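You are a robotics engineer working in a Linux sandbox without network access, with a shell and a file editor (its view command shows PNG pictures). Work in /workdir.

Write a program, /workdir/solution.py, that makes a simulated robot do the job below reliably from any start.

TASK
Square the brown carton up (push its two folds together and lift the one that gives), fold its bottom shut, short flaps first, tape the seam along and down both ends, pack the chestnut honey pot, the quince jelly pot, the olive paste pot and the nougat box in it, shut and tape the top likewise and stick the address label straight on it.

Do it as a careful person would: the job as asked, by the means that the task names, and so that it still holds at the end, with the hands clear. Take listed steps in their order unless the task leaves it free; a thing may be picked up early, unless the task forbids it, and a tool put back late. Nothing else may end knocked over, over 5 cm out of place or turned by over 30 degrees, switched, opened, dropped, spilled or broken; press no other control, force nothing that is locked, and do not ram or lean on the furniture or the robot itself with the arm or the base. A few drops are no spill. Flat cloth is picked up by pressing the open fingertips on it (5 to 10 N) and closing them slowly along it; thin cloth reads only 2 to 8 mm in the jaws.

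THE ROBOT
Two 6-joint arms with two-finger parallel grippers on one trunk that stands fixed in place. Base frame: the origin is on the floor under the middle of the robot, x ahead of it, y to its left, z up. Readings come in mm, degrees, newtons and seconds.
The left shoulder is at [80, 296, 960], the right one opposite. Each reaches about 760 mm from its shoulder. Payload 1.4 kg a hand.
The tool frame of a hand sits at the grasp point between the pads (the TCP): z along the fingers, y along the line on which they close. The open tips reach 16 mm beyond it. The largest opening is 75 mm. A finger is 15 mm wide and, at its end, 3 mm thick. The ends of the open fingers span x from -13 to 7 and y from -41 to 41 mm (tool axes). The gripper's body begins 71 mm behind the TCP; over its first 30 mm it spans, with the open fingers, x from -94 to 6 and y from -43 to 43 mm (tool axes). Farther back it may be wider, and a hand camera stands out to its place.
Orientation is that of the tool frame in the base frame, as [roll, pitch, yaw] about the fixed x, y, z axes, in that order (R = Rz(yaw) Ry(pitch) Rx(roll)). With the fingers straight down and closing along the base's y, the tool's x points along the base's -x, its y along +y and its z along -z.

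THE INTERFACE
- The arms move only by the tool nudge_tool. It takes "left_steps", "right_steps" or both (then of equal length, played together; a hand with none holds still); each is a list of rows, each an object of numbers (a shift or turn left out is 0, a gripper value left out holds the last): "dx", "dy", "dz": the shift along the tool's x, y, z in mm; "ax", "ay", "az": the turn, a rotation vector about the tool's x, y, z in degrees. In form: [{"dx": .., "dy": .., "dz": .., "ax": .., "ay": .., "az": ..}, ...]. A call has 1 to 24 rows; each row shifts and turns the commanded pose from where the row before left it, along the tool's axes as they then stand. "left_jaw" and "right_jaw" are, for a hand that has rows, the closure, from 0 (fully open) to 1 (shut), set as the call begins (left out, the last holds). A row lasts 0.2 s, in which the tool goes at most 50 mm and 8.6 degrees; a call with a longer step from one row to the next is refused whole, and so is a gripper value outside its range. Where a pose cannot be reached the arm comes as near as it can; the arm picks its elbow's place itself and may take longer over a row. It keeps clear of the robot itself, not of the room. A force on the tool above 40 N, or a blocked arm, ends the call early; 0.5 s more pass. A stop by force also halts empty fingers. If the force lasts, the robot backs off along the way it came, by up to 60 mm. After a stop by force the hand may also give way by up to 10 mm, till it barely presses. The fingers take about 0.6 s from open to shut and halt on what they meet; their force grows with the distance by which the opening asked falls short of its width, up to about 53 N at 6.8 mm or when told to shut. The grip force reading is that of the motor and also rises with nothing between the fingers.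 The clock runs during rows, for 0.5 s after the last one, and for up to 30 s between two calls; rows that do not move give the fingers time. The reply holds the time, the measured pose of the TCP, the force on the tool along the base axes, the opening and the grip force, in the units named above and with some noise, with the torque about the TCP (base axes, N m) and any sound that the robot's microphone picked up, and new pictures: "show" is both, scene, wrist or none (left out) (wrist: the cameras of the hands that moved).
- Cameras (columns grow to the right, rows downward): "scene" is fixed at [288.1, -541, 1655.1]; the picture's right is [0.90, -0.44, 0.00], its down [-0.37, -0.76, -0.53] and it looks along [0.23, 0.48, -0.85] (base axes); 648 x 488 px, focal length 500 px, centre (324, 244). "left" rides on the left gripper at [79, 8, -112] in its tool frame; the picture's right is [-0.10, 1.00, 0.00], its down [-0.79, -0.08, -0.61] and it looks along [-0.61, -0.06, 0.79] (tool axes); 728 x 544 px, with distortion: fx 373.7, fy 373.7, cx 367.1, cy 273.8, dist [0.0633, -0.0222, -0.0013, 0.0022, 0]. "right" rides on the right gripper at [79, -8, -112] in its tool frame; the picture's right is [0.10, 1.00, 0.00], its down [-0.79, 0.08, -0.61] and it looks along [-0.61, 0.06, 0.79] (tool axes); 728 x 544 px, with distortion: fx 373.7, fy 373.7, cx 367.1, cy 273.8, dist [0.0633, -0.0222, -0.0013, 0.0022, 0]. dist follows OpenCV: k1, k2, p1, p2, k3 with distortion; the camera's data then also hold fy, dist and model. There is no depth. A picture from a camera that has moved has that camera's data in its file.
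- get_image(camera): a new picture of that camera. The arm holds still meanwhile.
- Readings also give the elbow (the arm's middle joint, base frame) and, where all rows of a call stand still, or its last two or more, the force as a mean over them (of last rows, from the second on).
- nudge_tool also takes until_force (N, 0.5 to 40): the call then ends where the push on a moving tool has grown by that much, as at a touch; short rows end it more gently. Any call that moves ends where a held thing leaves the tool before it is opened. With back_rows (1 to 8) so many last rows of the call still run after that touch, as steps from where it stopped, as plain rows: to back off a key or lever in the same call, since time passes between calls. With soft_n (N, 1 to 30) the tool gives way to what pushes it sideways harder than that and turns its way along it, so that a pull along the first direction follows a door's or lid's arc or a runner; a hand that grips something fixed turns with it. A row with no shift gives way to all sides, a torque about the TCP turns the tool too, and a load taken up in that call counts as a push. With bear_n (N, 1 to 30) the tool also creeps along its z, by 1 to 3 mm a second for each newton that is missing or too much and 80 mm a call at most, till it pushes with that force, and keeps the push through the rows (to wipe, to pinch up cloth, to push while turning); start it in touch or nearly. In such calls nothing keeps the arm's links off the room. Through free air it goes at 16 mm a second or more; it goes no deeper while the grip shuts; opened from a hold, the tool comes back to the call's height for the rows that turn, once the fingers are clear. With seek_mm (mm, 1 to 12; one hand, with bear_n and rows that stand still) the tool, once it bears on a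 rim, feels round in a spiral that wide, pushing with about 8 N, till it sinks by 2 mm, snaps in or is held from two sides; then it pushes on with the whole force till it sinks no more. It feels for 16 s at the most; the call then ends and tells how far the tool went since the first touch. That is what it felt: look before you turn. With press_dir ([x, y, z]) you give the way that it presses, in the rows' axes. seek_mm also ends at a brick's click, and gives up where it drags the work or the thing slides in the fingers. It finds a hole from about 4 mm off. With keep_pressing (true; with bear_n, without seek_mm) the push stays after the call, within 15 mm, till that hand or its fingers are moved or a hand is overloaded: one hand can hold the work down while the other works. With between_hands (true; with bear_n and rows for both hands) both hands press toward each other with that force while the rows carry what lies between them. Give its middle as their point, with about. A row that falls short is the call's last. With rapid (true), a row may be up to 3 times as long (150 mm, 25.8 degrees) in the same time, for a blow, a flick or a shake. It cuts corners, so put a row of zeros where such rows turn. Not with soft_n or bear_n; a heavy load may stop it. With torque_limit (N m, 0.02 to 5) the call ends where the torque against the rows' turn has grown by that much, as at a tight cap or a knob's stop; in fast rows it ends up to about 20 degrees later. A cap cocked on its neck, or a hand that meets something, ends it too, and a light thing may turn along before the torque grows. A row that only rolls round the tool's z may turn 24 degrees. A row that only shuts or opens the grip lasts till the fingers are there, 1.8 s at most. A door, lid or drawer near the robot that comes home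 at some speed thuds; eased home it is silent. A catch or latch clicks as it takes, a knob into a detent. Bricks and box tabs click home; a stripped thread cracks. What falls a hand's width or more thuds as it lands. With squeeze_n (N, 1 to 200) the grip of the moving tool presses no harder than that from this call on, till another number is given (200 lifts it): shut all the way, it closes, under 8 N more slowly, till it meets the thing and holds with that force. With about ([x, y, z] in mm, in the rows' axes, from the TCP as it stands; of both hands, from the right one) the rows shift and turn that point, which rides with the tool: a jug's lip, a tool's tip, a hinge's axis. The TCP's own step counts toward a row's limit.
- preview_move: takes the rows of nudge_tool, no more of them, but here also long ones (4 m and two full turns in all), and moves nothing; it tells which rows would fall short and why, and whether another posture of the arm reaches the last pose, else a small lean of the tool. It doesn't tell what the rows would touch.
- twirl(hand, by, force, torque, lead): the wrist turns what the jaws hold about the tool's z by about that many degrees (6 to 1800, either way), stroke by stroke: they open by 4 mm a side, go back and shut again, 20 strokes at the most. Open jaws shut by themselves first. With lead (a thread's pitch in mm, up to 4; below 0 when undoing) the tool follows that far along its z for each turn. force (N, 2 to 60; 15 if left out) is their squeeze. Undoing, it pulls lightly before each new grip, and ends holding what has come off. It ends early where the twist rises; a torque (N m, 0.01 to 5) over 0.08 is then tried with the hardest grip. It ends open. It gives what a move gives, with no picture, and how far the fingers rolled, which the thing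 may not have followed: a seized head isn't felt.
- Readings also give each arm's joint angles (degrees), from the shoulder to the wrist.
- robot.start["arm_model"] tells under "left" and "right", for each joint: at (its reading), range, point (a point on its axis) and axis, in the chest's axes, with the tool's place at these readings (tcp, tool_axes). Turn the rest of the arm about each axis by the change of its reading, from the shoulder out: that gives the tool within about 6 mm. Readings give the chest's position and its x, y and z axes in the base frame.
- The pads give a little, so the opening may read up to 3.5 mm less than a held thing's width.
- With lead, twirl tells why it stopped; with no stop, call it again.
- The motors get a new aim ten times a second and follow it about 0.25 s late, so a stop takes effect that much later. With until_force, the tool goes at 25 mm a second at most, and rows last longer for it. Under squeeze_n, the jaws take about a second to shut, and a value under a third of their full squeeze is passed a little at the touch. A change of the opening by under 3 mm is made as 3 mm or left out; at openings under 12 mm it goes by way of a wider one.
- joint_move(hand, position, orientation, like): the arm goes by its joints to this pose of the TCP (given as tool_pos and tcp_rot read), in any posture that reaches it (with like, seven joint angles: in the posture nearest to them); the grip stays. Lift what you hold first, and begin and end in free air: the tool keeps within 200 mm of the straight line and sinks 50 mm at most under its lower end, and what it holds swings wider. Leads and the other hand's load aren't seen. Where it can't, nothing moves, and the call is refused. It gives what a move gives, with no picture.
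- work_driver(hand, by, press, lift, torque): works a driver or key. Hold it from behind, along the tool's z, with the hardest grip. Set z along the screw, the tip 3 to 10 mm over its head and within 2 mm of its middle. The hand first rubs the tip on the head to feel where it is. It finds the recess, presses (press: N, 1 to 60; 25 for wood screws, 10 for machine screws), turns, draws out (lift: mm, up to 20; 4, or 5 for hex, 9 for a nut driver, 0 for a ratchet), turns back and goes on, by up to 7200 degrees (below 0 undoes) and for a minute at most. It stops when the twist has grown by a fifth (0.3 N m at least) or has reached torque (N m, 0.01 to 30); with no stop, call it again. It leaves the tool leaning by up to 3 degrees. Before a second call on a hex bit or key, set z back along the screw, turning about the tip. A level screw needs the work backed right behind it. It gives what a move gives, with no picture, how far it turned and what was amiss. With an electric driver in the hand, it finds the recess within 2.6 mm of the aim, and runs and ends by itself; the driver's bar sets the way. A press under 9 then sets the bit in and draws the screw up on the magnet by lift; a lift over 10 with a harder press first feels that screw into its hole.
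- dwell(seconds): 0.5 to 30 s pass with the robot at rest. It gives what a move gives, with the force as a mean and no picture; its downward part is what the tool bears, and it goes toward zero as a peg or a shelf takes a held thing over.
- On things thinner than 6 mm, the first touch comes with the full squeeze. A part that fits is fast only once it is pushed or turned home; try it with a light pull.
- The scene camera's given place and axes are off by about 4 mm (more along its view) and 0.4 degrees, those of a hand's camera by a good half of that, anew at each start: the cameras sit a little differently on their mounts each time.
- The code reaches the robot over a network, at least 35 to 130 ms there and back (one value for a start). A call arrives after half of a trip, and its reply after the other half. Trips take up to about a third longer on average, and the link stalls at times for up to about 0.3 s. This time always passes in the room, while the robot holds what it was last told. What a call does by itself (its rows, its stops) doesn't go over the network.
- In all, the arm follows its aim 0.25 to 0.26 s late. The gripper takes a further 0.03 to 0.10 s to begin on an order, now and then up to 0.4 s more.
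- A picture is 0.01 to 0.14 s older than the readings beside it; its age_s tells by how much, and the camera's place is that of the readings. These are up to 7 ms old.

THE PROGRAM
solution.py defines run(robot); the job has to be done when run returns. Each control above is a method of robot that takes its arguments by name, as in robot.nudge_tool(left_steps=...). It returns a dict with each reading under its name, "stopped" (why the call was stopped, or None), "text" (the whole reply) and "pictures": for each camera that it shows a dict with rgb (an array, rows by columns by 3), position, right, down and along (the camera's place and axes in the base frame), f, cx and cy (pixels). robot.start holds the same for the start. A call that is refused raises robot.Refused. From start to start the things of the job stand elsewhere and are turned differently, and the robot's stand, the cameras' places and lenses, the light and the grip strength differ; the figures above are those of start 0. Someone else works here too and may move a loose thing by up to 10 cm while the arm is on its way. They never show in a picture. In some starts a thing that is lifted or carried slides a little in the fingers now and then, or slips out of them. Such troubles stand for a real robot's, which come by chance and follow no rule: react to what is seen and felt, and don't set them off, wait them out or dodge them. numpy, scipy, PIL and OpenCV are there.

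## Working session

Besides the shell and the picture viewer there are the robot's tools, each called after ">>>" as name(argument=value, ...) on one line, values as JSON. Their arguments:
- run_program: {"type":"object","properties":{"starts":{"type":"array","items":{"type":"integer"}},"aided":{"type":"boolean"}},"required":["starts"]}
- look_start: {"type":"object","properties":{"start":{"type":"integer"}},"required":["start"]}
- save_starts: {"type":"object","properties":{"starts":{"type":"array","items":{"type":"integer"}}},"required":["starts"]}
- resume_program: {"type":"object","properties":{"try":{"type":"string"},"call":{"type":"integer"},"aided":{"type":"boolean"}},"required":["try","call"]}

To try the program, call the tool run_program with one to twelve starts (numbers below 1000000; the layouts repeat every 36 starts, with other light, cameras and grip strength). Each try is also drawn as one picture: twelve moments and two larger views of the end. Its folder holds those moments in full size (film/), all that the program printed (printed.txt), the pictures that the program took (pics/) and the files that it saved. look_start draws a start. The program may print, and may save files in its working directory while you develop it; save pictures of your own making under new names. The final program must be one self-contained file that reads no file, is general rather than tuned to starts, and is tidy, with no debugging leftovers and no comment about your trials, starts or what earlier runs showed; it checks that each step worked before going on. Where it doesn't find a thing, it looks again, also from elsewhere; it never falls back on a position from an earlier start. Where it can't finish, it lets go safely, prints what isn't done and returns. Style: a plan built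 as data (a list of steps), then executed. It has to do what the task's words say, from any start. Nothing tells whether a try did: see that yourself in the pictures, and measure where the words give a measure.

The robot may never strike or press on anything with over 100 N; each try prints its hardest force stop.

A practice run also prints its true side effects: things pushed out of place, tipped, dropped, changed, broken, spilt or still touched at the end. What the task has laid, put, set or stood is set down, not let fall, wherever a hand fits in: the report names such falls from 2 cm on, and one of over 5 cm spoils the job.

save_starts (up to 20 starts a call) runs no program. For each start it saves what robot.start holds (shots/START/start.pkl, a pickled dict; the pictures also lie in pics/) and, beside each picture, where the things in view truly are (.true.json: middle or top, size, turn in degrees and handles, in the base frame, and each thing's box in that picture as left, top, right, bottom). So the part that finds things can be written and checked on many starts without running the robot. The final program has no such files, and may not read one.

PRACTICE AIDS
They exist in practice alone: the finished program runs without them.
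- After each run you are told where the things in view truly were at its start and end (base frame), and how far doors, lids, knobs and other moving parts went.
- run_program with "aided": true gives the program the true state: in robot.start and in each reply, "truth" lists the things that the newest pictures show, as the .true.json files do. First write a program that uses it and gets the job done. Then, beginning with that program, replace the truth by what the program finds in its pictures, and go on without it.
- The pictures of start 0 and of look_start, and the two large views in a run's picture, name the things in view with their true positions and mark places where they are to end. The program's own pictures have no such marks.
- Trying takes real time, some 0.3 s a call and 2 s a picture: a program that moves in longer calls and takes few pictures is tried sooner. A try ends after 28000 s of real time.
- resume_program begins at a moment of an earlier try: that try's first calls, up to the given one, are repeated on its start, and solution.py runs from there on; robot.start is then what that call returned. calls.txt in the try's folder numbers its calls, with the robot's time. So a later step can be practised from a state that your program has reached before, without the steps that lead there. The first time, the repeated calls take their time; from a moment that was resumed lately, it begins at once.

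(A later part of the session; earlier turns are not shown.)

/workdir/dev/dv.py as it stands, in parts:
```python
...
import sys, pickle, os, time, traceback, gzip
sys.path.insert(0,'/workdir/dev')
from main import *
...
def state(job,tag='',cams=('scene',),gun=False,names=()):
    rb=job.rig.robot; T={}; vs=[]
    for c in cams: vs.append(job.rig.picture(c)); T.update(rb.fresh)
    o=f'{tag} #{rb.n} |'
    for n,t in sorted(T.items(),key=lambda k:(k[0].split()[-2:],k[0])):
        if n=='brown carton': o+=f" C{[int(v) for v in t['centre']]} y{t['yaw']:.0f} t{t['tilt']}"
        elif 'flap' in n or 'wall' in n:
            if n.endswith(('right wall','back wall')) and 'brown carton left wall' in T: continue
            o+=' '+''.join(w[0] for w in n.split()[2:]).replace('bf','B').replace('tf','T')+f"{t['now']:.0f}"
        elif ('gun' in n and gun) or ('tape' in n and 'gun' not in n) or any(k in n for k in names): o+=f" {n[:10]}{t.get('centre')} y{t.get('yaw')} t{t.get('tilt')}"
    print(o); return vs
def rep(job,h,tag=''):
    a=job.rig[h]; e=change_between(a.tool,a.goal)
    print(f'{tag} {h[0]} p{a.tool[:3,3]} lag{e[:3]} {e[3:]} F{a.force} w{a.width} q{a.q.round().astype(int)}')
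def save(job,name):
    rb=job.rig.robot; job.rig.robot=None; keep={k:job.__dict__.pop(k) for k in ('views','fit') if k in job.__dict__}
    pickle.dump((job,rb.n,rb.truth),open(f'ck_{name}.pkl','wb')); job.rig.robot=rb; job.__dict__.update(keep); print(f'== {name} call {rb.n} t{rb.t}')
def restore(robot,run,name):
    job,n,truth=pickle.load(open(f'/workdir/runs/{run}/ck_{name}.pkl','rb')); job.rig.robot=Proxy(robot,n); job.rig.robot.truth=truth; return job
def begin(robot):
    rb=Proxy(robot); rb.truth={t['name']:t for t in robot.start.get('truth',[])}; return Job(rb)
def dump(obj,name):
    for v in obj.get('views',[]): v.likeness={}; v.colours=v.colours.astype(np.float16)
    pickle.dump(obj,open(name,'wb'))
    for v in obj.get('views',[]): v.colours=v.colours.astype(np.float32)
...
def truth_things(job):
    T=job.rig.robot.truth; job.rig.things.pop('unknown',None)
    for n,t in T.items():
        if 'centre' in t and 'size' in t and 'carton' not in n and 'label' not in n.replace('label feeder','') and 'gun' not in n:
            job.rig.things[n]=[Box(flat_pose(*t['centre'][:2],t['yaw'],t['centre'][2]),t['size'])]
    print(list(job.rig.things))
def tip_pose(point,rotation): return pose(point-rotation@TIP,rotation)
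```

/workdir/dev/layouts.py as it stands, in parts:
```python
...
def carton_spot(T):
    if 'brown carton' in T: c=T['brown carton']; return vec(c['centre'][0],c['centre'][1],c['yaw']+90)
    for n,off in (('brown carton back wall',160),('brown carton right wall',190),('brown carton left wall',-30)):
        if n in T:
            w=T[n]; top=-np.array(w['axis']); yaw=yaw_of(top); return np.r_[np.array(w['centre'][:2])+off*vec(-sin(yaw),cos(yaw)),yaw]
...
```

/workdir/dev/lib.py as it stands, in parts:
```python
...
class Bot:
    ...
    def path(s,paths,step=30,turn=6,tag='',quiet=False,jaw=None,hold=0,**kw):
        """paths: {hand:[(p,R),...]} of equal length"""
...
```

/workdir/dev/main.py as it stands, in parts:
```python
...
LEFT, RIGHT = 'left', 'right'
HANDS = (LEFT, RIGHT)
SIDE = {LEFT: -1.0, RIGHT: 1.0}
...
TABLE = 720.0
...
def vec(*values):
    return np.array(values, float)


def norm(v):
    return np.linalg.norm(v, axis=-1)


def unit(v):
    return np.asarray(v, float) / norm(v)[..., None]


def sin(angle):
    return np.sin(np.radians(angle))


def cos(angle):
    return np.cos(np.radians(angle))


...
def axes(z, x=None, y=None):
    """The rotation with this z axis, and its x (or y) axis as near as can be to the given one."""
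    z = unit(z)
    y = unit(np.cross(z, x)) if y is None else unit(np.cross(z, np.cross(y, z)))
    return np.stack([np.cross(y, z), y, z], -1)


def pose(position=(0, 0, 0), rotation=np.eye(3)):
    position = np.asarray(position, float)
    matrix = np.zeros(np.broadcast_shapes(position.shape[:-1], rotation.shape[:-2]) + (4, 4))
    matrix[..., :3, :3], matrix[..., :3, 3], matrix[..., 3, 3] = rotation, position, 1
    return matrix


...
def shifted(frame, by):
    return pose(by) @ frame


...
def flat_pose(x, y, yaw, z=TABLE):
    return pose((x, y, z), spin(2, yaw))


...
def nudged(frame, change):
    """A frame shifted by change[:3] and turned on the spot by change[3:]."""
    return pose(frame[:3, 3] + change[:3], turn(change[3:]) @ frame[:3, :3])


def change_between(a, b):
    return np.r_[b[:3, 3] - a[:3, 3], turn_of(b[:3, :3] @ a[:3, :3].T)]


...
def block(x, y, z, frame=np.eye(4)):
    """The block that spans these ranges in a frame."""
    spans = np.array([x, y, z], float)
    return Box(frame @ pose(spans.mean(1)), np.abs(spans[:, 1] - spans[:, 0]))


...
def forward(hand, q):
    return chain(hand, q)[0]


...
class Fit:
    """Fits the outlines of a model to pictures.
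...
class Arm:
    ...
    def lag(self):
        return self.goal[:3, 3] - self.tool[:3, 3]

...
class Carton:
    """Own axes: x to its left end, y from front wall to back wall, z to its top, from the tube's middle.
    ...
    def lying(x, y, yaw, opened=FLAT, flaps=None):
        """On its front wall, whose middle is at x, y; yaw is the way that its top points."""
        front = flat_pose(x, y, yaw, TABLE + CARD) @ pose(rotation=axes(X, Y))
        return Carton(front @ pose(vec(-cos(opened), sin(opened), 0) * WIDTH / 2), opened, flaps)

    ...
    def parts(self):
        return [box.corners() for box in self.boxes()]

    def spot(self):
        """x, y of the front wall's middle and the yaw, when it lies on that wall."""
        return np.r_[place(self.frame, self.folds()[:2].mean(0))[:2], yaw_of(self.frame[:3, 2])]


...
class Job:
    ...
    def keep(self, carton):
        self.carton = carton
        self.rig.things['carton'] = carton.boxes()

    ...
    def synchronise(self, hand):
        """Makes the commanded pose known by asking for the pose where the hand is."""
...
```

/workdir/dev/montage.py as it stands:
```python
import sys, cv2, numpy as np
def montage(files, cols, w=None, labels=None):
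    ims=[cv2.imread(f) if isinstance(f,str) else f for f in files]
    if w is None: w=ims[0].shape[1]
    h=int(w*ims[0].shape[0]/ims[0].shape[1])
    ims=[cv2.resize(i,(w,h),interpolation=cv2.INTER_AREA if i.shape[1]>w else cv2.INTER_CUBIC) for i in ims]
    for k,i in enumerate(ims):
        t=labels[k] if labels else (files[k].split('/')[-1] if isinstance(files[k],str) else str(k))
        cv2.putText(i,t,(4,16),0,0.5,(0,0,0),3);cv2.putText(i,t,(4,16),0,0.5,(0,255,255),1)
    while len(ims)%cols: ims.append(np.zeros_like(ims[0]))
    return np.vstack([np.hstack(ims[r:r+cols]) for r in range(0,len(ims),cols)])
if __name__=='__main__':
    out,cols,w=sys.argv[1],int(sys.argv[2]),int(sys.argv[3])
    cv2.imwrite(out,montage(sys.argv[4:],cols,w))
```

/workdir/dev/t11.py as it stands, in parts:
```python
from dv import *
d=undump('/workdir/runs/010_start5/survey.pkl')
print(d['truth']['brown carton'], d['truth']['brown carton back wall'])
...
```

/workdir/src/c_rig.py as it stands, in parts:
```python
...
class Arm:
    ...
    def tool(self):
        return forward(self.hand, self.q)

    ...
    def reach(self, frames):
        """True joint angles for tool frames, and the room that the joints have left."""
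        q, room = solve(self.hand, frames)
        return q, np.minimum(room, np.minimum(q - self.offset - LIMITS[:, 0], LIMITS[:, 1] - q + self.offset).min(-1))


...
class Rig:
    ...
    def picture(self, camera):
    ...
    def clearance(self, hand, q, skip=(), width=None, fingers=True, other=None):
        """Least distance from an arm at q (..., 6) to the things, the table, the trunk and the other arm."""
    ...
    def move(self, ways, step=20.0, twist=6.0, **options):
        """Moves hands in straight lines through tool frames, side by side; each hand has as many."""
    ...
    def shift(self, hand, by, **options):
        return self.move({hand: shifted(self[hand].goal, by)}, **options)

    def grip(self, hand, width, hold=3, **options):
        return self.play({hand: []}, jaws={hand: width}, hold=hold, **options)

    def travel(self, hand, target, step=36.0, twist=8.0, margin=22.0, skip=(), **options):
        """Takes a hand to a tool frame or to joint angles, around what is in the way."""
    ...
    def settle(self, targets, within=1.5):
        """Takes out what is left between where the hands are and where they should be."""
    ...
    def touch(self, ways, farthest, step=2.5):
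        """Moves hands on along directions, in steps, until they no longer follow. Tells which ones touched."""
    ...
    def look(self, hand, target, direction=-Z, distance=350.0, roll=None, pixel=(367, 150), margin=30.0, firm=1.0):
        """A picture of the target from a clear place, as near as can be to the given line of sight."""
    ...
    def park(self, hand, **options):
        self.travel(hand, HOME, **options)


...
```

```bash
cd /workdir && cat > solution.py <<'E'
import sys; sys.path.insert(0,'/workdir/dev')
from dv import *
def run(robot):
    job=restore(robot,'010_start5','survey'); rig=job.rig
    truth_things(job)
    x,y,yaw=job.carton.spot(); F=flat_pose(x,y,yaw); top,u=F[:3,0],F[:3,1]; o=F[:3,3]-top*15
    def lean(h,t): return axes(-Z*cos(t)+u*SIDE[h]*sin(t),-top)
    L0=tip_pose(o+u*118,lean(LEFT,26)); R0=tip_pose(o-u*282,lean(RIGHT,40))
    for h,T in ((LEFT,L0),(RIGHT,R0)):
        rig.grip(h,0,hold=1)
        rig.travel(h,shifted(T,Z*50))
    rig.move({LEFT:shifted(L0,Z*5),RIGHT:shifted(R0,Z*3)},hold=1)
    rig.touch({LEFT:-Z,RIGHT:-Z},35)
    want={LEFT:shifted(rig[LEFT].tool,Z*1.8),RIGHT:shifted(rig[RIGHT].tool,Z*6)}
    def servo(n=1,adv=0):
        for _ in range(n):
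            e={h:change_between(rig[h].tool,want[h]) for h in HANDS}
            e[RIGHT][:3]+=u*(adv-e[RIGHT][:3]@u)
            s=rig.move({h:nudged(rig[h].goal,e[h]*0.9) for h in HANDS},step=5,hold=1)
            if s: return s
    servo(3); rep(job,LEFT); rep(job,RIGHT); job.want=want; save(job,'down')
    for k in range(22):
        s=servo(1,4)
        if rig[RIGHT].lag@u>14 and not hasattr(job,'lifted'):
            job.lifted=1; want[RIGHT]=shifted(want[RIGHT],Z*8)
        if rig[RIGHT].lag@u>9:
            rig.picture('scene'); T=rig.robot.truth
            print(k,T['brown carton left wall']['now'],T['brown carton left wall']['centre'],T['brown carton back wall']['centre'],*[f"{(rig[h].tool-want[h])[:3,3]} lag{rig[h].lag@u:.0f} F{rig[h].force}" for h in HANDS])
            if s or T['brown carton left wall']['now']>8: break
    state(job,'end',cams=('left','right')); save(job,'end')
E
```

```text
(no output)
```

>>> resume_program(try="010_start5", call=26, aided=true)

```text
start 5: the program ran to its end; ended at 94 s after 52 calls; force stops 0; side effects: pacco is still touched; pacco right is still touched; pk honey is still touched; picture: runs/017_start5/film.png
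truly, at the start (base frame, mm): brown carton middle [368.0, -72.0, 722.0], turned -85.0 degrees; chestnut honey pot middle [424.0, 147.0, 753.0], turned -100.0 degrees; brown carton inside top [324.0, -76.0, 803.0], turned -85.0 degrees; quince jelly pot middle [435.0, 317.0, 753.0], turned -91.0 degrees; olive paste pot middle [496.0, 233.0, 753.0], turned 62.0 degrees; nougat box middle [328.0, 273.0, 755.0], turned -130.0 degrees; address label middle [591.0, 113.0, 795.0], turned -116.0 degrees; brown carton left bottom flap middle [279.0, -49.0, 728.0], turned to 0.0 degrees (shut 90.0, open 0.0); brown carton front bottom flap middle [277.0, -79.0, 722.0], turned to 0.0 degrees (shut 90.0, open 0.0); brown carton left wall middle [366.0, -42.0, 728.0], turned to 2.0 degrees (shut 90.0, open 0.0); brown carton left top flap middle [453.0, -35.0, 728.0], turned to 0.0 degrees (shut 90.0, open 0.0); brown carton back bottom flap middle [290.0, -239.0, 731.0], turned to 0.0 degrees (shut 90.0, open 0.0); brown carton front top flap middle [459.0, -65.0, 722.0], turned to 0.0 degrees (shut 90.0, open 0.0); brown carton back wall middle [381.0, -232.0, 731.0], turned to 178.0 degrees (shut 90.0, open 0.0); brown carton right bottom flap middle [296.0, -269.0, 725.0], turned to -0.0 degrees (shut 90.0, open 0.0); brown carton right wall middle [383.0, -262.0, 725.0], turned to 2.0 degrees (shut 90.0, open 0.0)
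truly, at the end (base frame, mm): brown carton middle [370.0, -60.0, 724.0], turned -86.0 degrees; chestnut honey pot middle [424.0, 150.0, 753.0], turned -100.0 degrees; brown carton inside top [326.0, -62.0, 806.0], turned -86.0 degrees; quince jelly pot middle [435.0, 317.0, 753.0], turned -91.0 degrees; olive paste pot middle [496.0, 233.0, 753.0], turned 62.0 degrees; nougat box middle [328.0, 273.0, 755.0], turned -130.0 degrees; address label middle [591.0, 113.0, 795.0], turned -116.0 degrees; brown carton left wall middle [368.0, -30.0, 730.0], turned to 2.0 degrees (shut 90.0, open 0.0); brown carton right wall middle [383.0, -250.0, 729.0], turned to 2.0 degrees (shut 90.0, open 0.0); brown carton left bottom flap middle [281.0, -36.0, 730.0], turned to 0.0 degrees (shut 90.0, open 0.0); brown carton right bottom flap middle [296.0, -256.0, 729.0], turned to -0.0 degrees (shut 90.0, open 0.0); brown carton back wall middle [381.0, -220.0, 735.0], turned to 178.0 degrees (shut 90.0, open 0.0); brown carton right top flap middle [470.0, -244.0, 729.0], turned to -0.0 degrees (shut 90.0, open 0.0); brown carton front bottom flap middle [279.0, -67.0, 724.0], turned to 0.0 degrees (shut 90.0, open 0.0); brown carton left top flap middle [455.0, -24.0, 730.0], turned to 0.0 degrees (shut 90.0, open 0.0); brown carton back bottom flap middle [290.0, -226.0, 736.0], turned to 0.0 degrees (shut 90.0, open 0.0)
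truly, parts that move: brown carton left bottom flap turns from 90 (shut) to 0 (open) degrees: 0 at the start, 0 to 0 on the way, 0 at the end; brown carton front bottom flap turns from 90 (shut) to 0 (open) degrees: 0 at the start, 0 to 0 on the way, 0 at the end; brown carton left wall turns from 90 (shut) to 0 (open) degrees: 2 at the start, 2 to 2 on the way, 2 at the end; brown carton left top flap turns from 90 (shut) to 0 (open) degrees: 0 at the start, 0 to 0 on the way, 0 at the end; brown carton back bottom flap turns from 90 (shut) to 0 (open) degrees: 0 at the start, 0 to 0 on the way, 0 at the end; brown carton front top flap turns from 90 (shut) to 0 (open) degrees: 0 at the start, 0 to 0.1 on the way, 0.1 at the end; brown carton back wall turns from 90 (shut) to 0 (open) degrees: 178 at the start, 178 to 178 on the way, 178 at the end; brown carton right bottom flap turns from 90 (shut) to 0 (open) degrees: -0 at the start, -0 to -0 on the way, -0 at the end
['carton', 'chestnut honey pot', 'quince jelly pot', 'olive paste pot', 'nougat box']
 l p[334.1  46.2 733.4] lag[-1.7 -0.1 -3.1] [0.7 0.3 0.8] F[3.4 1.3 5.4] w0.0 q[ 29  41 117   7  68  35]
 r p[ 354.  -369.1  732.4] lag[ 1.6 -0.5  0.7] [-0.1 -0.1  0.4] F[ 3.3 -1.5 -3. ] w0.0 q[-27  56  94  54  56 -37]
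== down call 40 t68.7
8 2.0 [368.0, -33.0, 729.0] [384.0, -222.0, 731.0] [-1.3  0.1 -0.1] lag-3 F[2.1 1.8 2.5] [ 3.7 21.5 -2.2] lag11 F[-2.7 -3.5  1.6]
9 2.0 [368.0, -32.0, 729.0] [381.0, -222.0, 731.0] [-0.7  1.  -0.1] lag-4 F[0.1 0.7 2.9] [-1.1 23.  -3.1] lag13 F[ 3.5 -7.   1. ]
10 2.0 [367.0, -32.0, 729.0] [380.0, -222.0, 731.0] [-0.8  0.9 -0.2] lag-5 F[-2.6  4.5  4.3] [ -1.9  23.5 -10.8] lag16 F[ 1.7 -8.4  0.7]
11 2.0 [368.0, -32.0, 730.0] [381.0, -221.0, 736.0] [-0.9  1.4 -0.4] lag-6 F[0.  2.4 4.5] [-0.2 23.8 -4.1] lag20 F[ 2.8 -9.9 -1.9]
12 2.0 [368.0, -32.0, 731.0] [381.0, -221.0, 737.0] [-0.9  1.1 -0.3] lag-7 F[-1.7  4.4  4.2] [-0.6 24.7 -2.4] lag22 F[  3.5 -11.7  -3.4]
13 2.0 [367.0, -31.0, 730.0] [379.0, -221.0, 736.0] [-0.7  1.6 -0.3] lag-9 F[-3.3  6.3  5.4] [-3.  25.8 -2.5] lag25 F[  3.2 -14.2  -1.7]
14 2.0 [368.0, -30.0, 731.0] [380.0, -220.0, 737.0] [-0.5  2.1 -0.2] lag-11 F[-2.4  6.2  5.1] [-1.1 26.9 -1.3] lag27 F[  3.  -12.9  -1.4]
15 2.0 [368.0, -30.0, 730.0] [381.0, -220.0, 736.0] [-0.7  2.1 -0.4] lag-13 F[1.9 6.  8.2] [-0.9 27.3 -2.8] lag30 F[  3.2 -15.9  -1.1]
16 2.0 [368.0, -30.0, 730.0] [381.0, -220.0, 736.0] [-0.8  1.9 -0.6] lag-14 F[-2.   9.   9.9] [-0.9 27.9 -2.9] lag33 F[  2.4 -17.5  -1.1]
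17 2.0 [368.0, -30.0, 730.0] [381.0, -220.0, 736.0] [-1.2  1.6 -0.5] lag-16 F[ 1.1  9.6 10.5] [-1.1 28.2 -3.5] lag37 F[  3.2 -18.7  -2.9]
18 2.0 [368.0, -30.0, 730.0] [380.0, -220.0, 735.0] [-1.2  1.5 -0.6] lag-17 F[-0.6 11.  10.9] [-2.  28.5 -3.9] lag40 F[  3.1 -19.8  -2.2]
19 2.0 [368.0, -30.0, 730.0] [382.0, -220.0, 736.0] [-0.9  1.7 -0.7] lag-19 F[-5.3 11.7 13.3] [ 0.1 29.7 -3.5] lag42 F[  2.6 -22.6  -1.4]
20 2.0 [368.0, -30.0, 730.0] [382.0, -219.0, 736.0] [-1.   1.4 -0.5] lag-20 F[-6.1 12.4 12. ] [ 0.5 29.8 -3.2] lag46 F[  0.4 -21.5   0.2]
21 2.0 [368.0, -30.0, 730.0] [381.0, -220.0, 735.0] [-1.3  1.2 -0.5] lag-21 F[-1.1 12.8 12.9] [-2.8 30.8 -4.1] lag48 F[  5.3 -25.4  -2.2]
end #78 | bB0 fB0 lB0 rB-0 C[370, -60, 724] y-86 t1 lw2 bT0 fT0 lT0 rT-0
== end call 78 t94.0
```

```bash
cd /workdir && cat >> dev/dv.py <<'E'
def pad_pose(point,rotation,width,side): return pose(point-rotation@vec(-1,side*width/2,15),rotation)
def check(job,h,T,skip=('table','carton','other'),w=None):
    q,room=job.rig[h].reach(T); c=job.rig.clearance(h,q,skip=skip,width=w); print(h,q.round(),round(float(room)),round(float(c))); return room>0 and c>-3
E
cat > solution.py <<'E'
import sys; sys.path.insert(0,'/workdir/dev')
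from dv import *
def run(robot):
    job=restore(robot,'010_start5','survey'); rig=job.rig
    truth_things(job)
    x,y,yaw=job.carton.spot(); F=flat_pose(x,y,yaw); top,u=F[:3,0],F[:3,1]; A=F[:3,3]+u*110
    at=lambda s,z,h: A-u*s+top*z+Z*h
    L0=tip_pose(at(235,35,13),axes(-Z*cos(30)-u*sin(30),-top))
    R=axes(-Z*cos(20)+top*sin(20),-u); side=-np.sign(R[:,1]@top)
    R0=pad_pose(at(255,-142,1),R,40,side)
    assert check(job,LEFT,L0,w=0) and check(job,RIGHT,R0,w=40)
    print(rig.clearance(LEFT,rig[LEFT].reach(L0)[0],skip=('table','carton'),other=rig[RIGHT].reach(R0)[0]))
    rig.grip(LEFT,0,hold=1); rig.grip(RIGHT,40,hold=1)
    rig.travel(RIGHT,shifted(R0,Z*50)); rig.travel(LEFT,shifted(L0,Z*40),margin=10)
    rig.move({LEFT:shifted(L0,Z*5),RIGHT:R0},hold=1); rig.settle({RIGHT:R0})
    rig.touch({LEFT:-Z},30); rig.shift(LEFT,-Z*2); rep(job,LEFT); rep(job,RIGHT)
    state(job,'pin',cams=('right',)); save(job,'pin')
    hinge=at(255,-50.5,8)
    def arc(b,r): return pad_pose(hinge+r*(-top*cos(b)+Z*sin(b)),R,40,side)
    for bs,r in (([-4],74),([5],73),([15,25],72),([35,45],72),([55,65],70)):
        rig.move({RIGHT:[arc(b,r) for b in bs]},step=5,hold=1); rep(job,RIGHT); state(job,bs,cams=('right',))
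    save(job,'bent')
    rig.shift(RIGHT,-top*30,hold=3); state(job,'free',cams=('right',))
E
```

```text
(no output)
```

>>> resume_program(try="010_start5", call=26, aided=true)

```text
start 5: the program crashed; ended at 51 s after 0 calls; force stops 0; side effects: none; picture: runs/018_start5/film.png
truly, at the start (base frame, mm): brown carton middle [368.0, -72.0, 722.0], turned -85.0 degrees; chestnut honey pot middle [424.0, 147.0, 753.0], turned -100.0 degrees; brown carton inside top [324.0, -76.0, 803.0], turned -85.0 degrees; quince jelly pot middle [435.0, 317.0, 753.0], turned -91.0 degrees; olive paste pot middle [496.0, 233.0, 753.0], turned 62.0 degrees; nougat box middle [328.0, 273.0, 755.0], turned -130.0 degrees; address label middle [591.0, 113.0, 795.0], turned -116.0 degrees; brown carton left bottom flap middle [279.0, -49.0, 728.0], turned to 0.0 degrees (shut 90.0, open 0.0); brown carton front bottom flap middle [277.0, -79.0, 722.0], turned to 0.0 degrees (shut 90.0, open 0.0); brown carton left wall middle [366.0, -42.0, 728.0], turned to 2.0 degrees (shut 90.0, open 0.0); brown carton left top flap middle [453.0, -35.0, 728.0], turned to 0.0 degrees (shut 90.0, open 0.0); brown carton back bottom flap middle [290.0, -239.0, 731.0], turned to 0.0 degrees (shut 90.0, open 0.0); brown carton front top flap middle [459.0, -65.0, 722.0], turned to 0.0 degrees (shut 90.0, open 0.0); brown carton back wall middle [381.0, -232.0, 731.0], turned to 178.0 degrees (shut 90.0, open 0.0); brown carton right bottom flap middle [296.0, -269.0, 725.0], turned to -0.0 degrees (shut 90.0, open 0.0); brown carton right wall middle [383.0, -262.0, 725.0], turned to 2.0 degrees (shut 90.0, open 0.0)
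truly, at the end (base frame, mm): chestnut honey pot middle [424.0, 147.0, 753.0], turned -100.0 degrees; brown carton inside top [324.0, -76.0, 803.0], turned -85.0 degrees; quince jelly pot middle [435.0, 317.0, 753.0], turned -91.0 degrees; olive paste pot middle [496.0, 233.0, 753.0], turned 62.0 degrees; nougat box middle [328.0, 273.0, 755.0], turned -130.0 degrees; address label middle [591.0, 113.0, 795.0], turned -116.0 degrees; brown carton back bottom flap middle [290.0, -239.0, 731.0], turned to 0.0 degrees (shut 90.0, open 0.0); brown carton right wall middle [383.0, -262.0, 725.0], turned to 2.0 degrees (shut 90.0, open 0.0); brown carton back wall middle [381.0, -232.0, 731.0], turned to 178.0 degrees (shut 90.0, open 0.0); red tape gun middle [481.0, -507.0, 749.0], turned 15.0 degrees; brown carton right top flap middle [470.0, -255.0, 725.0], turned to -0.0 degrees (shut 90.0, open 0.0); brown carton back top flap middle [472.0, -224.0, 731.0], turned to 0.0 degrees (shut 90.0, open 0.0)
truly, parts that move: brown carton left bottom flap turns from 90 (shut) to 0 (open) degrees: 0 at the start, 0 to 0 on the way, 0 at the end; brown carton front bottom flap turns from 90 (shut) to 0 (open) degrees: 0 at the start, 0 to 0 on the way, 0 at the end; brown carton left wall turns from 90 (shut) to 0 (open) degrees: 2 at the start, 2 to 2 on the way, 2 at the end; brown carton left top flap turns from 90 (shut) to 0 (open) degrees: 0 at the start, 0 to 0 on the way, 0 at the end; brown carton back bottom flap turns from 90 (shut) to 0 (open) degrees: 0 at the start, 0 to 0 on the way, 0 at the end; brown carton front top flap turns from 90 (shut) to 0 (open) degrees: 0 at the start, 0 to 0 on the way, 0 at the end; brown carton back wall turns from 90 (shut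) to 0 (open) degrees: 178 at the start, 178 to 178 on the way, 178 at the end; brown carton right bottom flap turns from 90 (shut) to 0 (open) degrees: -0 at the start, -0 to -0 on the way, -0 at the end
['carton', 'chestnut honey pot', 'quince jelly pot', 'olive paste pot', 'nougat box']
left [47. 78. 39. 39. 71. 55.] 14 76
right [ 43.  14. 167. -17. 103. -52.] 8 -4
Traceback (most recent call last):
  File "solution.py", line 11, in run
    assert check(job,LEFT,L0,w=0) and check(job,RIGHT,R0,w=40)
           ^^^^^^^^^^^^^^^^^^^^^^^^^^^^^^^^^^^^^^^^^^^^^^^^^^^
AssertionError
```

```bash
cd /workdir && cat > solution.py <<'E'
import sys; sys.path.insert(0,'/workdir/dev')
from dv import *
def run(robot):
    job=restore(robot,'010_start5','survey'); rig=job.rig
    truth_things(job)
    def frame():
        x,y,yaw=job.carton.spot(); F=flat_pose(x,y,yaw); top,u=F[:3,0],F[:3,1]; A=F[:3,3]+u*110
        return top,u,lambda s,z,h: A-u*s+top*z+Z*h
    top,u,at=frame()
    L0=tip_pose(at(195,20,13),axes(-Z*cos(30)+unit(top*.6-u)*sin(30),-top*.6+u))
    assert check(job,LEFT,L0,w=0) and check(job,LEFT,shifted(L0,top*50),w=0)
    rig.grip(LEFT,0,hold=1); rig.grip(RIGHT,40,hold=1)
    rig.travel(LEFT,shifted(L0,Z*40)); rig.move({LEFT:shifted(L0,Z*5)})
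    rig.touch({LEFT:-Z},30); rep(job,LEFT); p=rig[LEFT].tool[:3,3]
    rig.shift(LEFT,top*55,step=8); rep(job,LEFT); rig.shift(LEFT,-top*3-Z*2)
    v=rig.look(RIGHT,at(280,-20,10),top*.2-Z,280,0); state(job,'dragged')
    fit=Fit(flat_shape,job.carton.spot()+np.r_[(rig[LEFT].tool[:3,3]-p)[:2],0],(20,20,6),[v],36); print(fit.values,fit.quality)
    job.keep(Carton.lying(*fit.values)); top,u,at=frame()
    R=axes(-Z*cos(20)+top*sin(20),-u); side=-np.sign(R[:,1]@top)
    R0=pad_pose(at(255,-142,1),R,40,side)
    assert check(job,RIGHT,R0,w=40,skip=('table','carton'))
    rig.travel(RIGHT,shifted(R0,Z*50),margin=10)
    rig.move({RIGHT:R0},hold=1); rig.settle({RIGHT:R0})
    rep(job,LEFT); rep(job,RIGHT)
    state(job,'pin',cams=('right',)); save(job,'pin')
    hinge=at(255,-50.5,8)
    def arc(b,r): return pad_pose(hinge+r*(-top*cos(b)+Z*sin(b)),R,40,side)
    for bs,r in (([-4],74),([5],73),([15,25],72),([35,45],72),([55,65],70)):
        rig.move({RIGHT:[arc(b,r) for b in bs]},step=5,hold=1); rep(job,RIGHT); state(job,bs,cams=('right',))
    save(job,'bent')
    rig.shift(RIGHT,-top*30,hold=3); state(job,'free',cams=('right',))
E
```

```text
(no output)
```

>>> resume_program(try="010_start5", call=26, aided=true)

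```text
start 5: the program ran to its end; ended at 88 s after 29 calls; force stops 2, the hardest at 46 N; side effects: none; picture: runs/019_start5/film.png
truly, at the start (base frame, mm): brown carton middle [368.0, -72.0, 722.0], turned -85.0 degrees; chestnut honey pot middle [424.0, 147.0, 753.0], turned -100.0 degrees; brown carton inside top [324.0, -76.0, 803.0], turned -85.0 degrees; quince jelly pot middle [435.0, 317.0, 753.0], turned -91.0 degrees; olive paste pot middle [496.0, 233.0, 753.0], turned 62.0 degrees; nougat box middle [328.0, 273.0, 755.0], turned -130.0 degrees; address label middle [591.0, 113.0, 795.0], turned -116.0 degrees; brown carton left bottom flap middle [279.0, -49.0, 728.0], turned to 0.0 degrees (shut 90.0, open 0.0); brown carton front bottom flap middle [277.0, -79.0, 722.0], turned to 0.0 degrees (shut 90.0, open 0.0); brown carton left wall middle [366.0, -42.0, 728.0], turned to 2.0 degrees (shut 90.0, open 0.0); brown carton left top flap middle [453.0, -35.0, 728.0], turned to 0.0 degrees (shut 90.0, open 0.0); brown carton back bottom flap middle [290.0, -239.0, 731.0], turned to 0.0 degrees (shut 90.0, open 0.0); brown carton front top flap middle [459.0, -65.0, 722.0], turned to 0.0 degrees (shut 90.0, open 0.0); brown carton back wall middle [381.0, -232.0, 731.0], turned to 178.0 degrees (shut 90.0, open 0.0); brown carton right bottom flap middle [296.0, -269.0, 725.0], turned to -0.0 degrees (shut 90.0, open 0.0); brown carton right wall middle [383.0, -262.0, 725.0], turned to 2.0 degrees (shut 90.0, open 0.0)
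truly, at the end (base frame, mm): chestnut honey pot middle [424.0, 147.0, 753.0], turned -100.0 degrees; brown carton inside top [364.0, -87.0, 803.0], turned -82.0 degrees; quince jelly pot middle [435.0, 317.0, 753.0], turned -91.0 degrees; olive paste pot middle [496.0, 233.0, 753.0], turned 62.0 degrees; nougat box middle [328.0, 273.0, 755.0], turned -130.0 degrees; address label middle [591.0, 113.0, 795.0], turned -116.0 degrees; brown carton back bottom flap middle [341.0, -252.0, 731.0], turned to 0.5 degrees (shut 90.0, open 0.0); brown carton back wall middle [431.0, -239.0, 731.0], turned to 178.0 degrees (shut 90.0, open 0.0); brown carton right bottom flap middle [349.0, -282.0, 724.0], turned to -0.1 degrees (shut 90.0, open 0.0); brown carton front top flap middle [498.0, -68.0, 722.0], turned to 0.0 degrees (shut 90.0, open 0.0); brown carton back top flap middle [521.0, -226.0, 731.0], turned to 0.0 degrees (shut 90.0, open 0.0); brown carton left wall middle [403.0, -51.0, 728.0], turned to 2.0 degrees (shut 90.0, open 0.0); brown carton left top flap middle [490.0, -38.0, 728.0], turned to 0.0 degrees (shut 90.0, open 0.0); brown carton right wall middle [435.0, -269.0, 725.0], turned to 2.0 degrees (shut 90.0, open 0.0); brown carton front bottom flap middle [317.0, -94.0, 722.0], turned to 0.0 degrees (shut 90.0, open 0.0); brown carton left bottom flap middle [317.0, -64.0, 728.0], turned to 0.0 degrees (shut 90.0, open 0.0)
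truly, parts that move: brown carton left bottom flap turns from 90 (shut) to 0 (open) degrees: 0 at the start, 0 to 0 on the way, 0 at the end; brown carton front bottom flap turns from 90 (shut) to 0 (open) degrees: 0 at the start, 0 to 0 on the way, 0 at the end; brown carton left wall turns from 90 (shut) to 0 (open) degrees: 2 at the start, 2 to 2 on the way, 2 at the end; brown carton left top flap turns from 90 (shut) to 0 (open) degrees: 0 at the start, 0 to 0 on the way, 0 at the end; brown carton back bottom flap turns from 90 (shut) to 0 (open) degrees: 0 at the start, 0 to 0.5 on the way, 0.5 at the end; brown carton front top flap turns from 90 (shut) to 0 (open) degrees: 0 at the start, 0 to 0 on the way, 0 at the end; brown carton back wall turns from 90 (shut) to 0 (open) degrees: 178 at the start, 178 to 178 on the way, 178 at the end; brown carton right bottom flap turns from 90 (shut) to 0 (open) degrees: -0 at the start, -0.1 to -0 on the way, -0.1 at the end
['carton', 'chestnut honey pot', 'quince jelly pot', 'olive paste pot', 'nougat box']
left [55. 60. 72. 19. 90. -1.] 58 116
left [51. 67. 57. 26. 87. -5.] 50 101
 l p[ 374.9 -152.8  748.4] lag[ 1.  -1.5 -5.4] [-0.4 -0.3 -0.4] F[-1.2  1.3  8.2] w0.0 q[55 59 72 20 90  0]
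 l p[ 432.2 -157.3  749. ] lag[-1.4  6.1 -6. ] [ 1.4  0.  -0.4] F[-5.9  3.6  2.6] w0.0 q[50 68 55 26 87 -4]
dragged #38 | bB0 fB0 lB0 rB-0 lw2 bT0 lT0
[390.7 -88.2   6.1] 0.9574468085106383
right [ 30.  17. 163. -18.  98. -67.] 12 33
  STOP#42 stopped in row 1 (right hand): the force on the tool passed its limit at 46 N (the readings are from after the
 l p[ 431.9 -158.7  749.7] lag[-4.1  7.3 -8.7] [ 1.9  0.3 -0. ] F[-0.4  1.1  5.5] w0.0 q[50 68 56 25 86 -4]
 r p[ 269.7 -253.2  741.3] lag[0. 0. 0.] [0. 0. 0.] F[-6.9  3.6 21.8] w39.8 q[ 30  16 163 -15  99 -67]
pin #43 | bB0 fB0 lB0 rB-0 lw2 bT0 lT0
== pin call 43 t75.3
  STOP#44 stopped in row 7 (right hand): the force on the tool passed its limit at 45 N (the readings are from after the
 r p[ 270.8 -253.4  740.4] lag[0. 0. 0.] [0. 0. 0.] F[-3.9  2.3 14.5] w40.0 q[ 29  17 160 -10  97 -67]
[-4] #45 | bB0 fB0 lB0 rB-0 lw2 bT0 lT0
 r p[ 295.4 -246.3  753.6] lag[2.  1.3 1.7] [ 0.3 -0.6  0.5] F[ 0.3  0.5 -1.3] w40.0 q[ 28  14 158 -11  97 -69]
[5] #47 | bB0 fB0 lB0 rB-0 lw2 bT0 fT0 lT0
 r p[ 306.  -244.7  777.8] lag[-1.3  0.4  1.6] [0.1 0.5 0.3] F[-1.5  0.2 -2.9] w40.0 q[ 27   8 156  -3  97 -70]
[15, 25] #49 | bB0 fB0 lB0 rB-0 lw2 bT0 fT0 lT0
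 r p[ 319.9 -243.7  799. ] lag[-0.9  1.   0.9] [0.3 0.6 0.5] F[-1.   1.9 -3.3] w40.0 q[ 26   4 152   5  97 -71]
[35, 45] #51 | bB0 fB0 lB0 rB-0 lw2 bT0 fT0 lT0
 r p[ 342.  -241.3  812.7] lag[-1.7  0.9 -0.4] [0.2 1.  0.5] F[-2.7 -0.1  1.1] w40.0 q[ 24   5 146   9  97 -73]
[55, 65] #53 | bB0 fB0 lB0 rB-0 lw2 bT0 fT0 lT0
== bent call 53 t86.3
free #55 | bB0 fB0 lB0 rB-0 lw2 bT0 fT0 lT0
```

```bash
cd /workdir && ls runs/019_start5/pics | grep png; ls runs/019_start5/film; python3 dev/montage.py v/a.png 2 640 $(ls runs/019_start5/pics/*.png | head -3) runs/019_start5/film/05*
```

```text
048_right.png
049_scene.png
055_right.png
057_right.png
060_right.png
062_right.png
064_right.png
067_right.png
069_right.png
00_46s.png
01_52s.png
02_52s.png
03_58s.png
04_64s.png
05_67s.png
06_67s.png
07_74s.png
08_80s.png
09_86s.png
10_86s.png
11_88s.png
```

View /workdir/v/a.png

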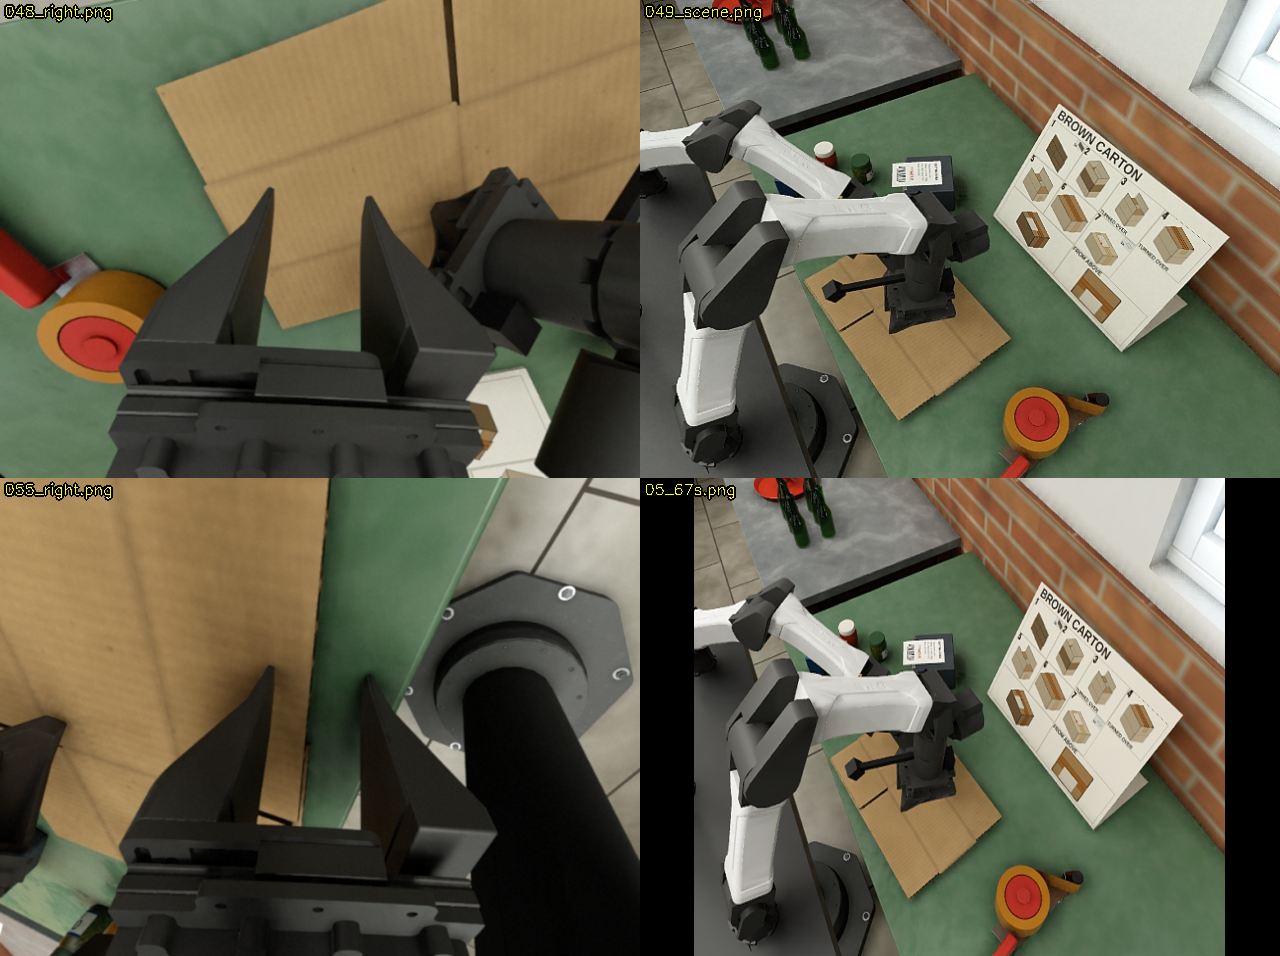

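```bash
cd /workdir && cat > solution.py <<'E'
import sys; sys.path.insert(0,'/workdir/dev')
from dv import *
from layouts import carton_spot
def run(robot):
    job=begin(robot); rig=job.rig
    rig.things['unknown'] = [block((170, 1000), (-800, 600), (TABLE, TABLE + 85)), block((640, 1000), (-600, 200), (TABLE, 1050))]
    for h in HANDS: job.synchronise(h)
    for h in HANDS: rig.park(h)
    views=[rig.picture('scene')]
    c=Carton.lying(*carton_spot(rig.robot.truth)); mid=c.frame[:3,3]; cor=np.vstack(c.parts())
    for h in HANDS:
        arm=rig[h]; q=rig.random.uniform([-60,-50,20,-70,30,-110],[110,90,168,80,150,110],(60000,6))
        cam=forward(h,q)@arm.mount; loc=np.einsum('nij,ni->nj',cam[:,:3,:3],mid-cam[:,:3,3]); px=loc[:,:2]/loc[:,2:]*374+[367,274]
        ok=(loc[:,2]>200)&(norm(loc)<520)&(abs(px[:,0]-367)<130)&(px[:,1]>110)&(px[:,1]<230)&((cam[:,2,3]-720)/norm(loc)>.5)
        q=q[ok]; q=q[rig.clearance(h,q)>25]; w=vec(1,1.3,1.3,1,.8,.5); pick=[0]
        for _ in range(19): pick.append(int(norm((q[:,None]-q[pick])*w).min(1).argmax()))
        left=list(q[pick]); print(len(q))
        while left:
            g=left.pop(int(np.argmin([norm(a-arm.q) for a in left])))
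            try: rig.travel(h,g,hold=2)
            except Trouble: continue
            v=rig.picture(h); v.qg=arm.q_goal; views.append(v)
        rig.park(h)
    dump(dict(views=views,truth=rig.robot.truth,mount={h:rig[h].mount for h in HANDS}),'cal.pkl')
E
```

```text
(no output)
```

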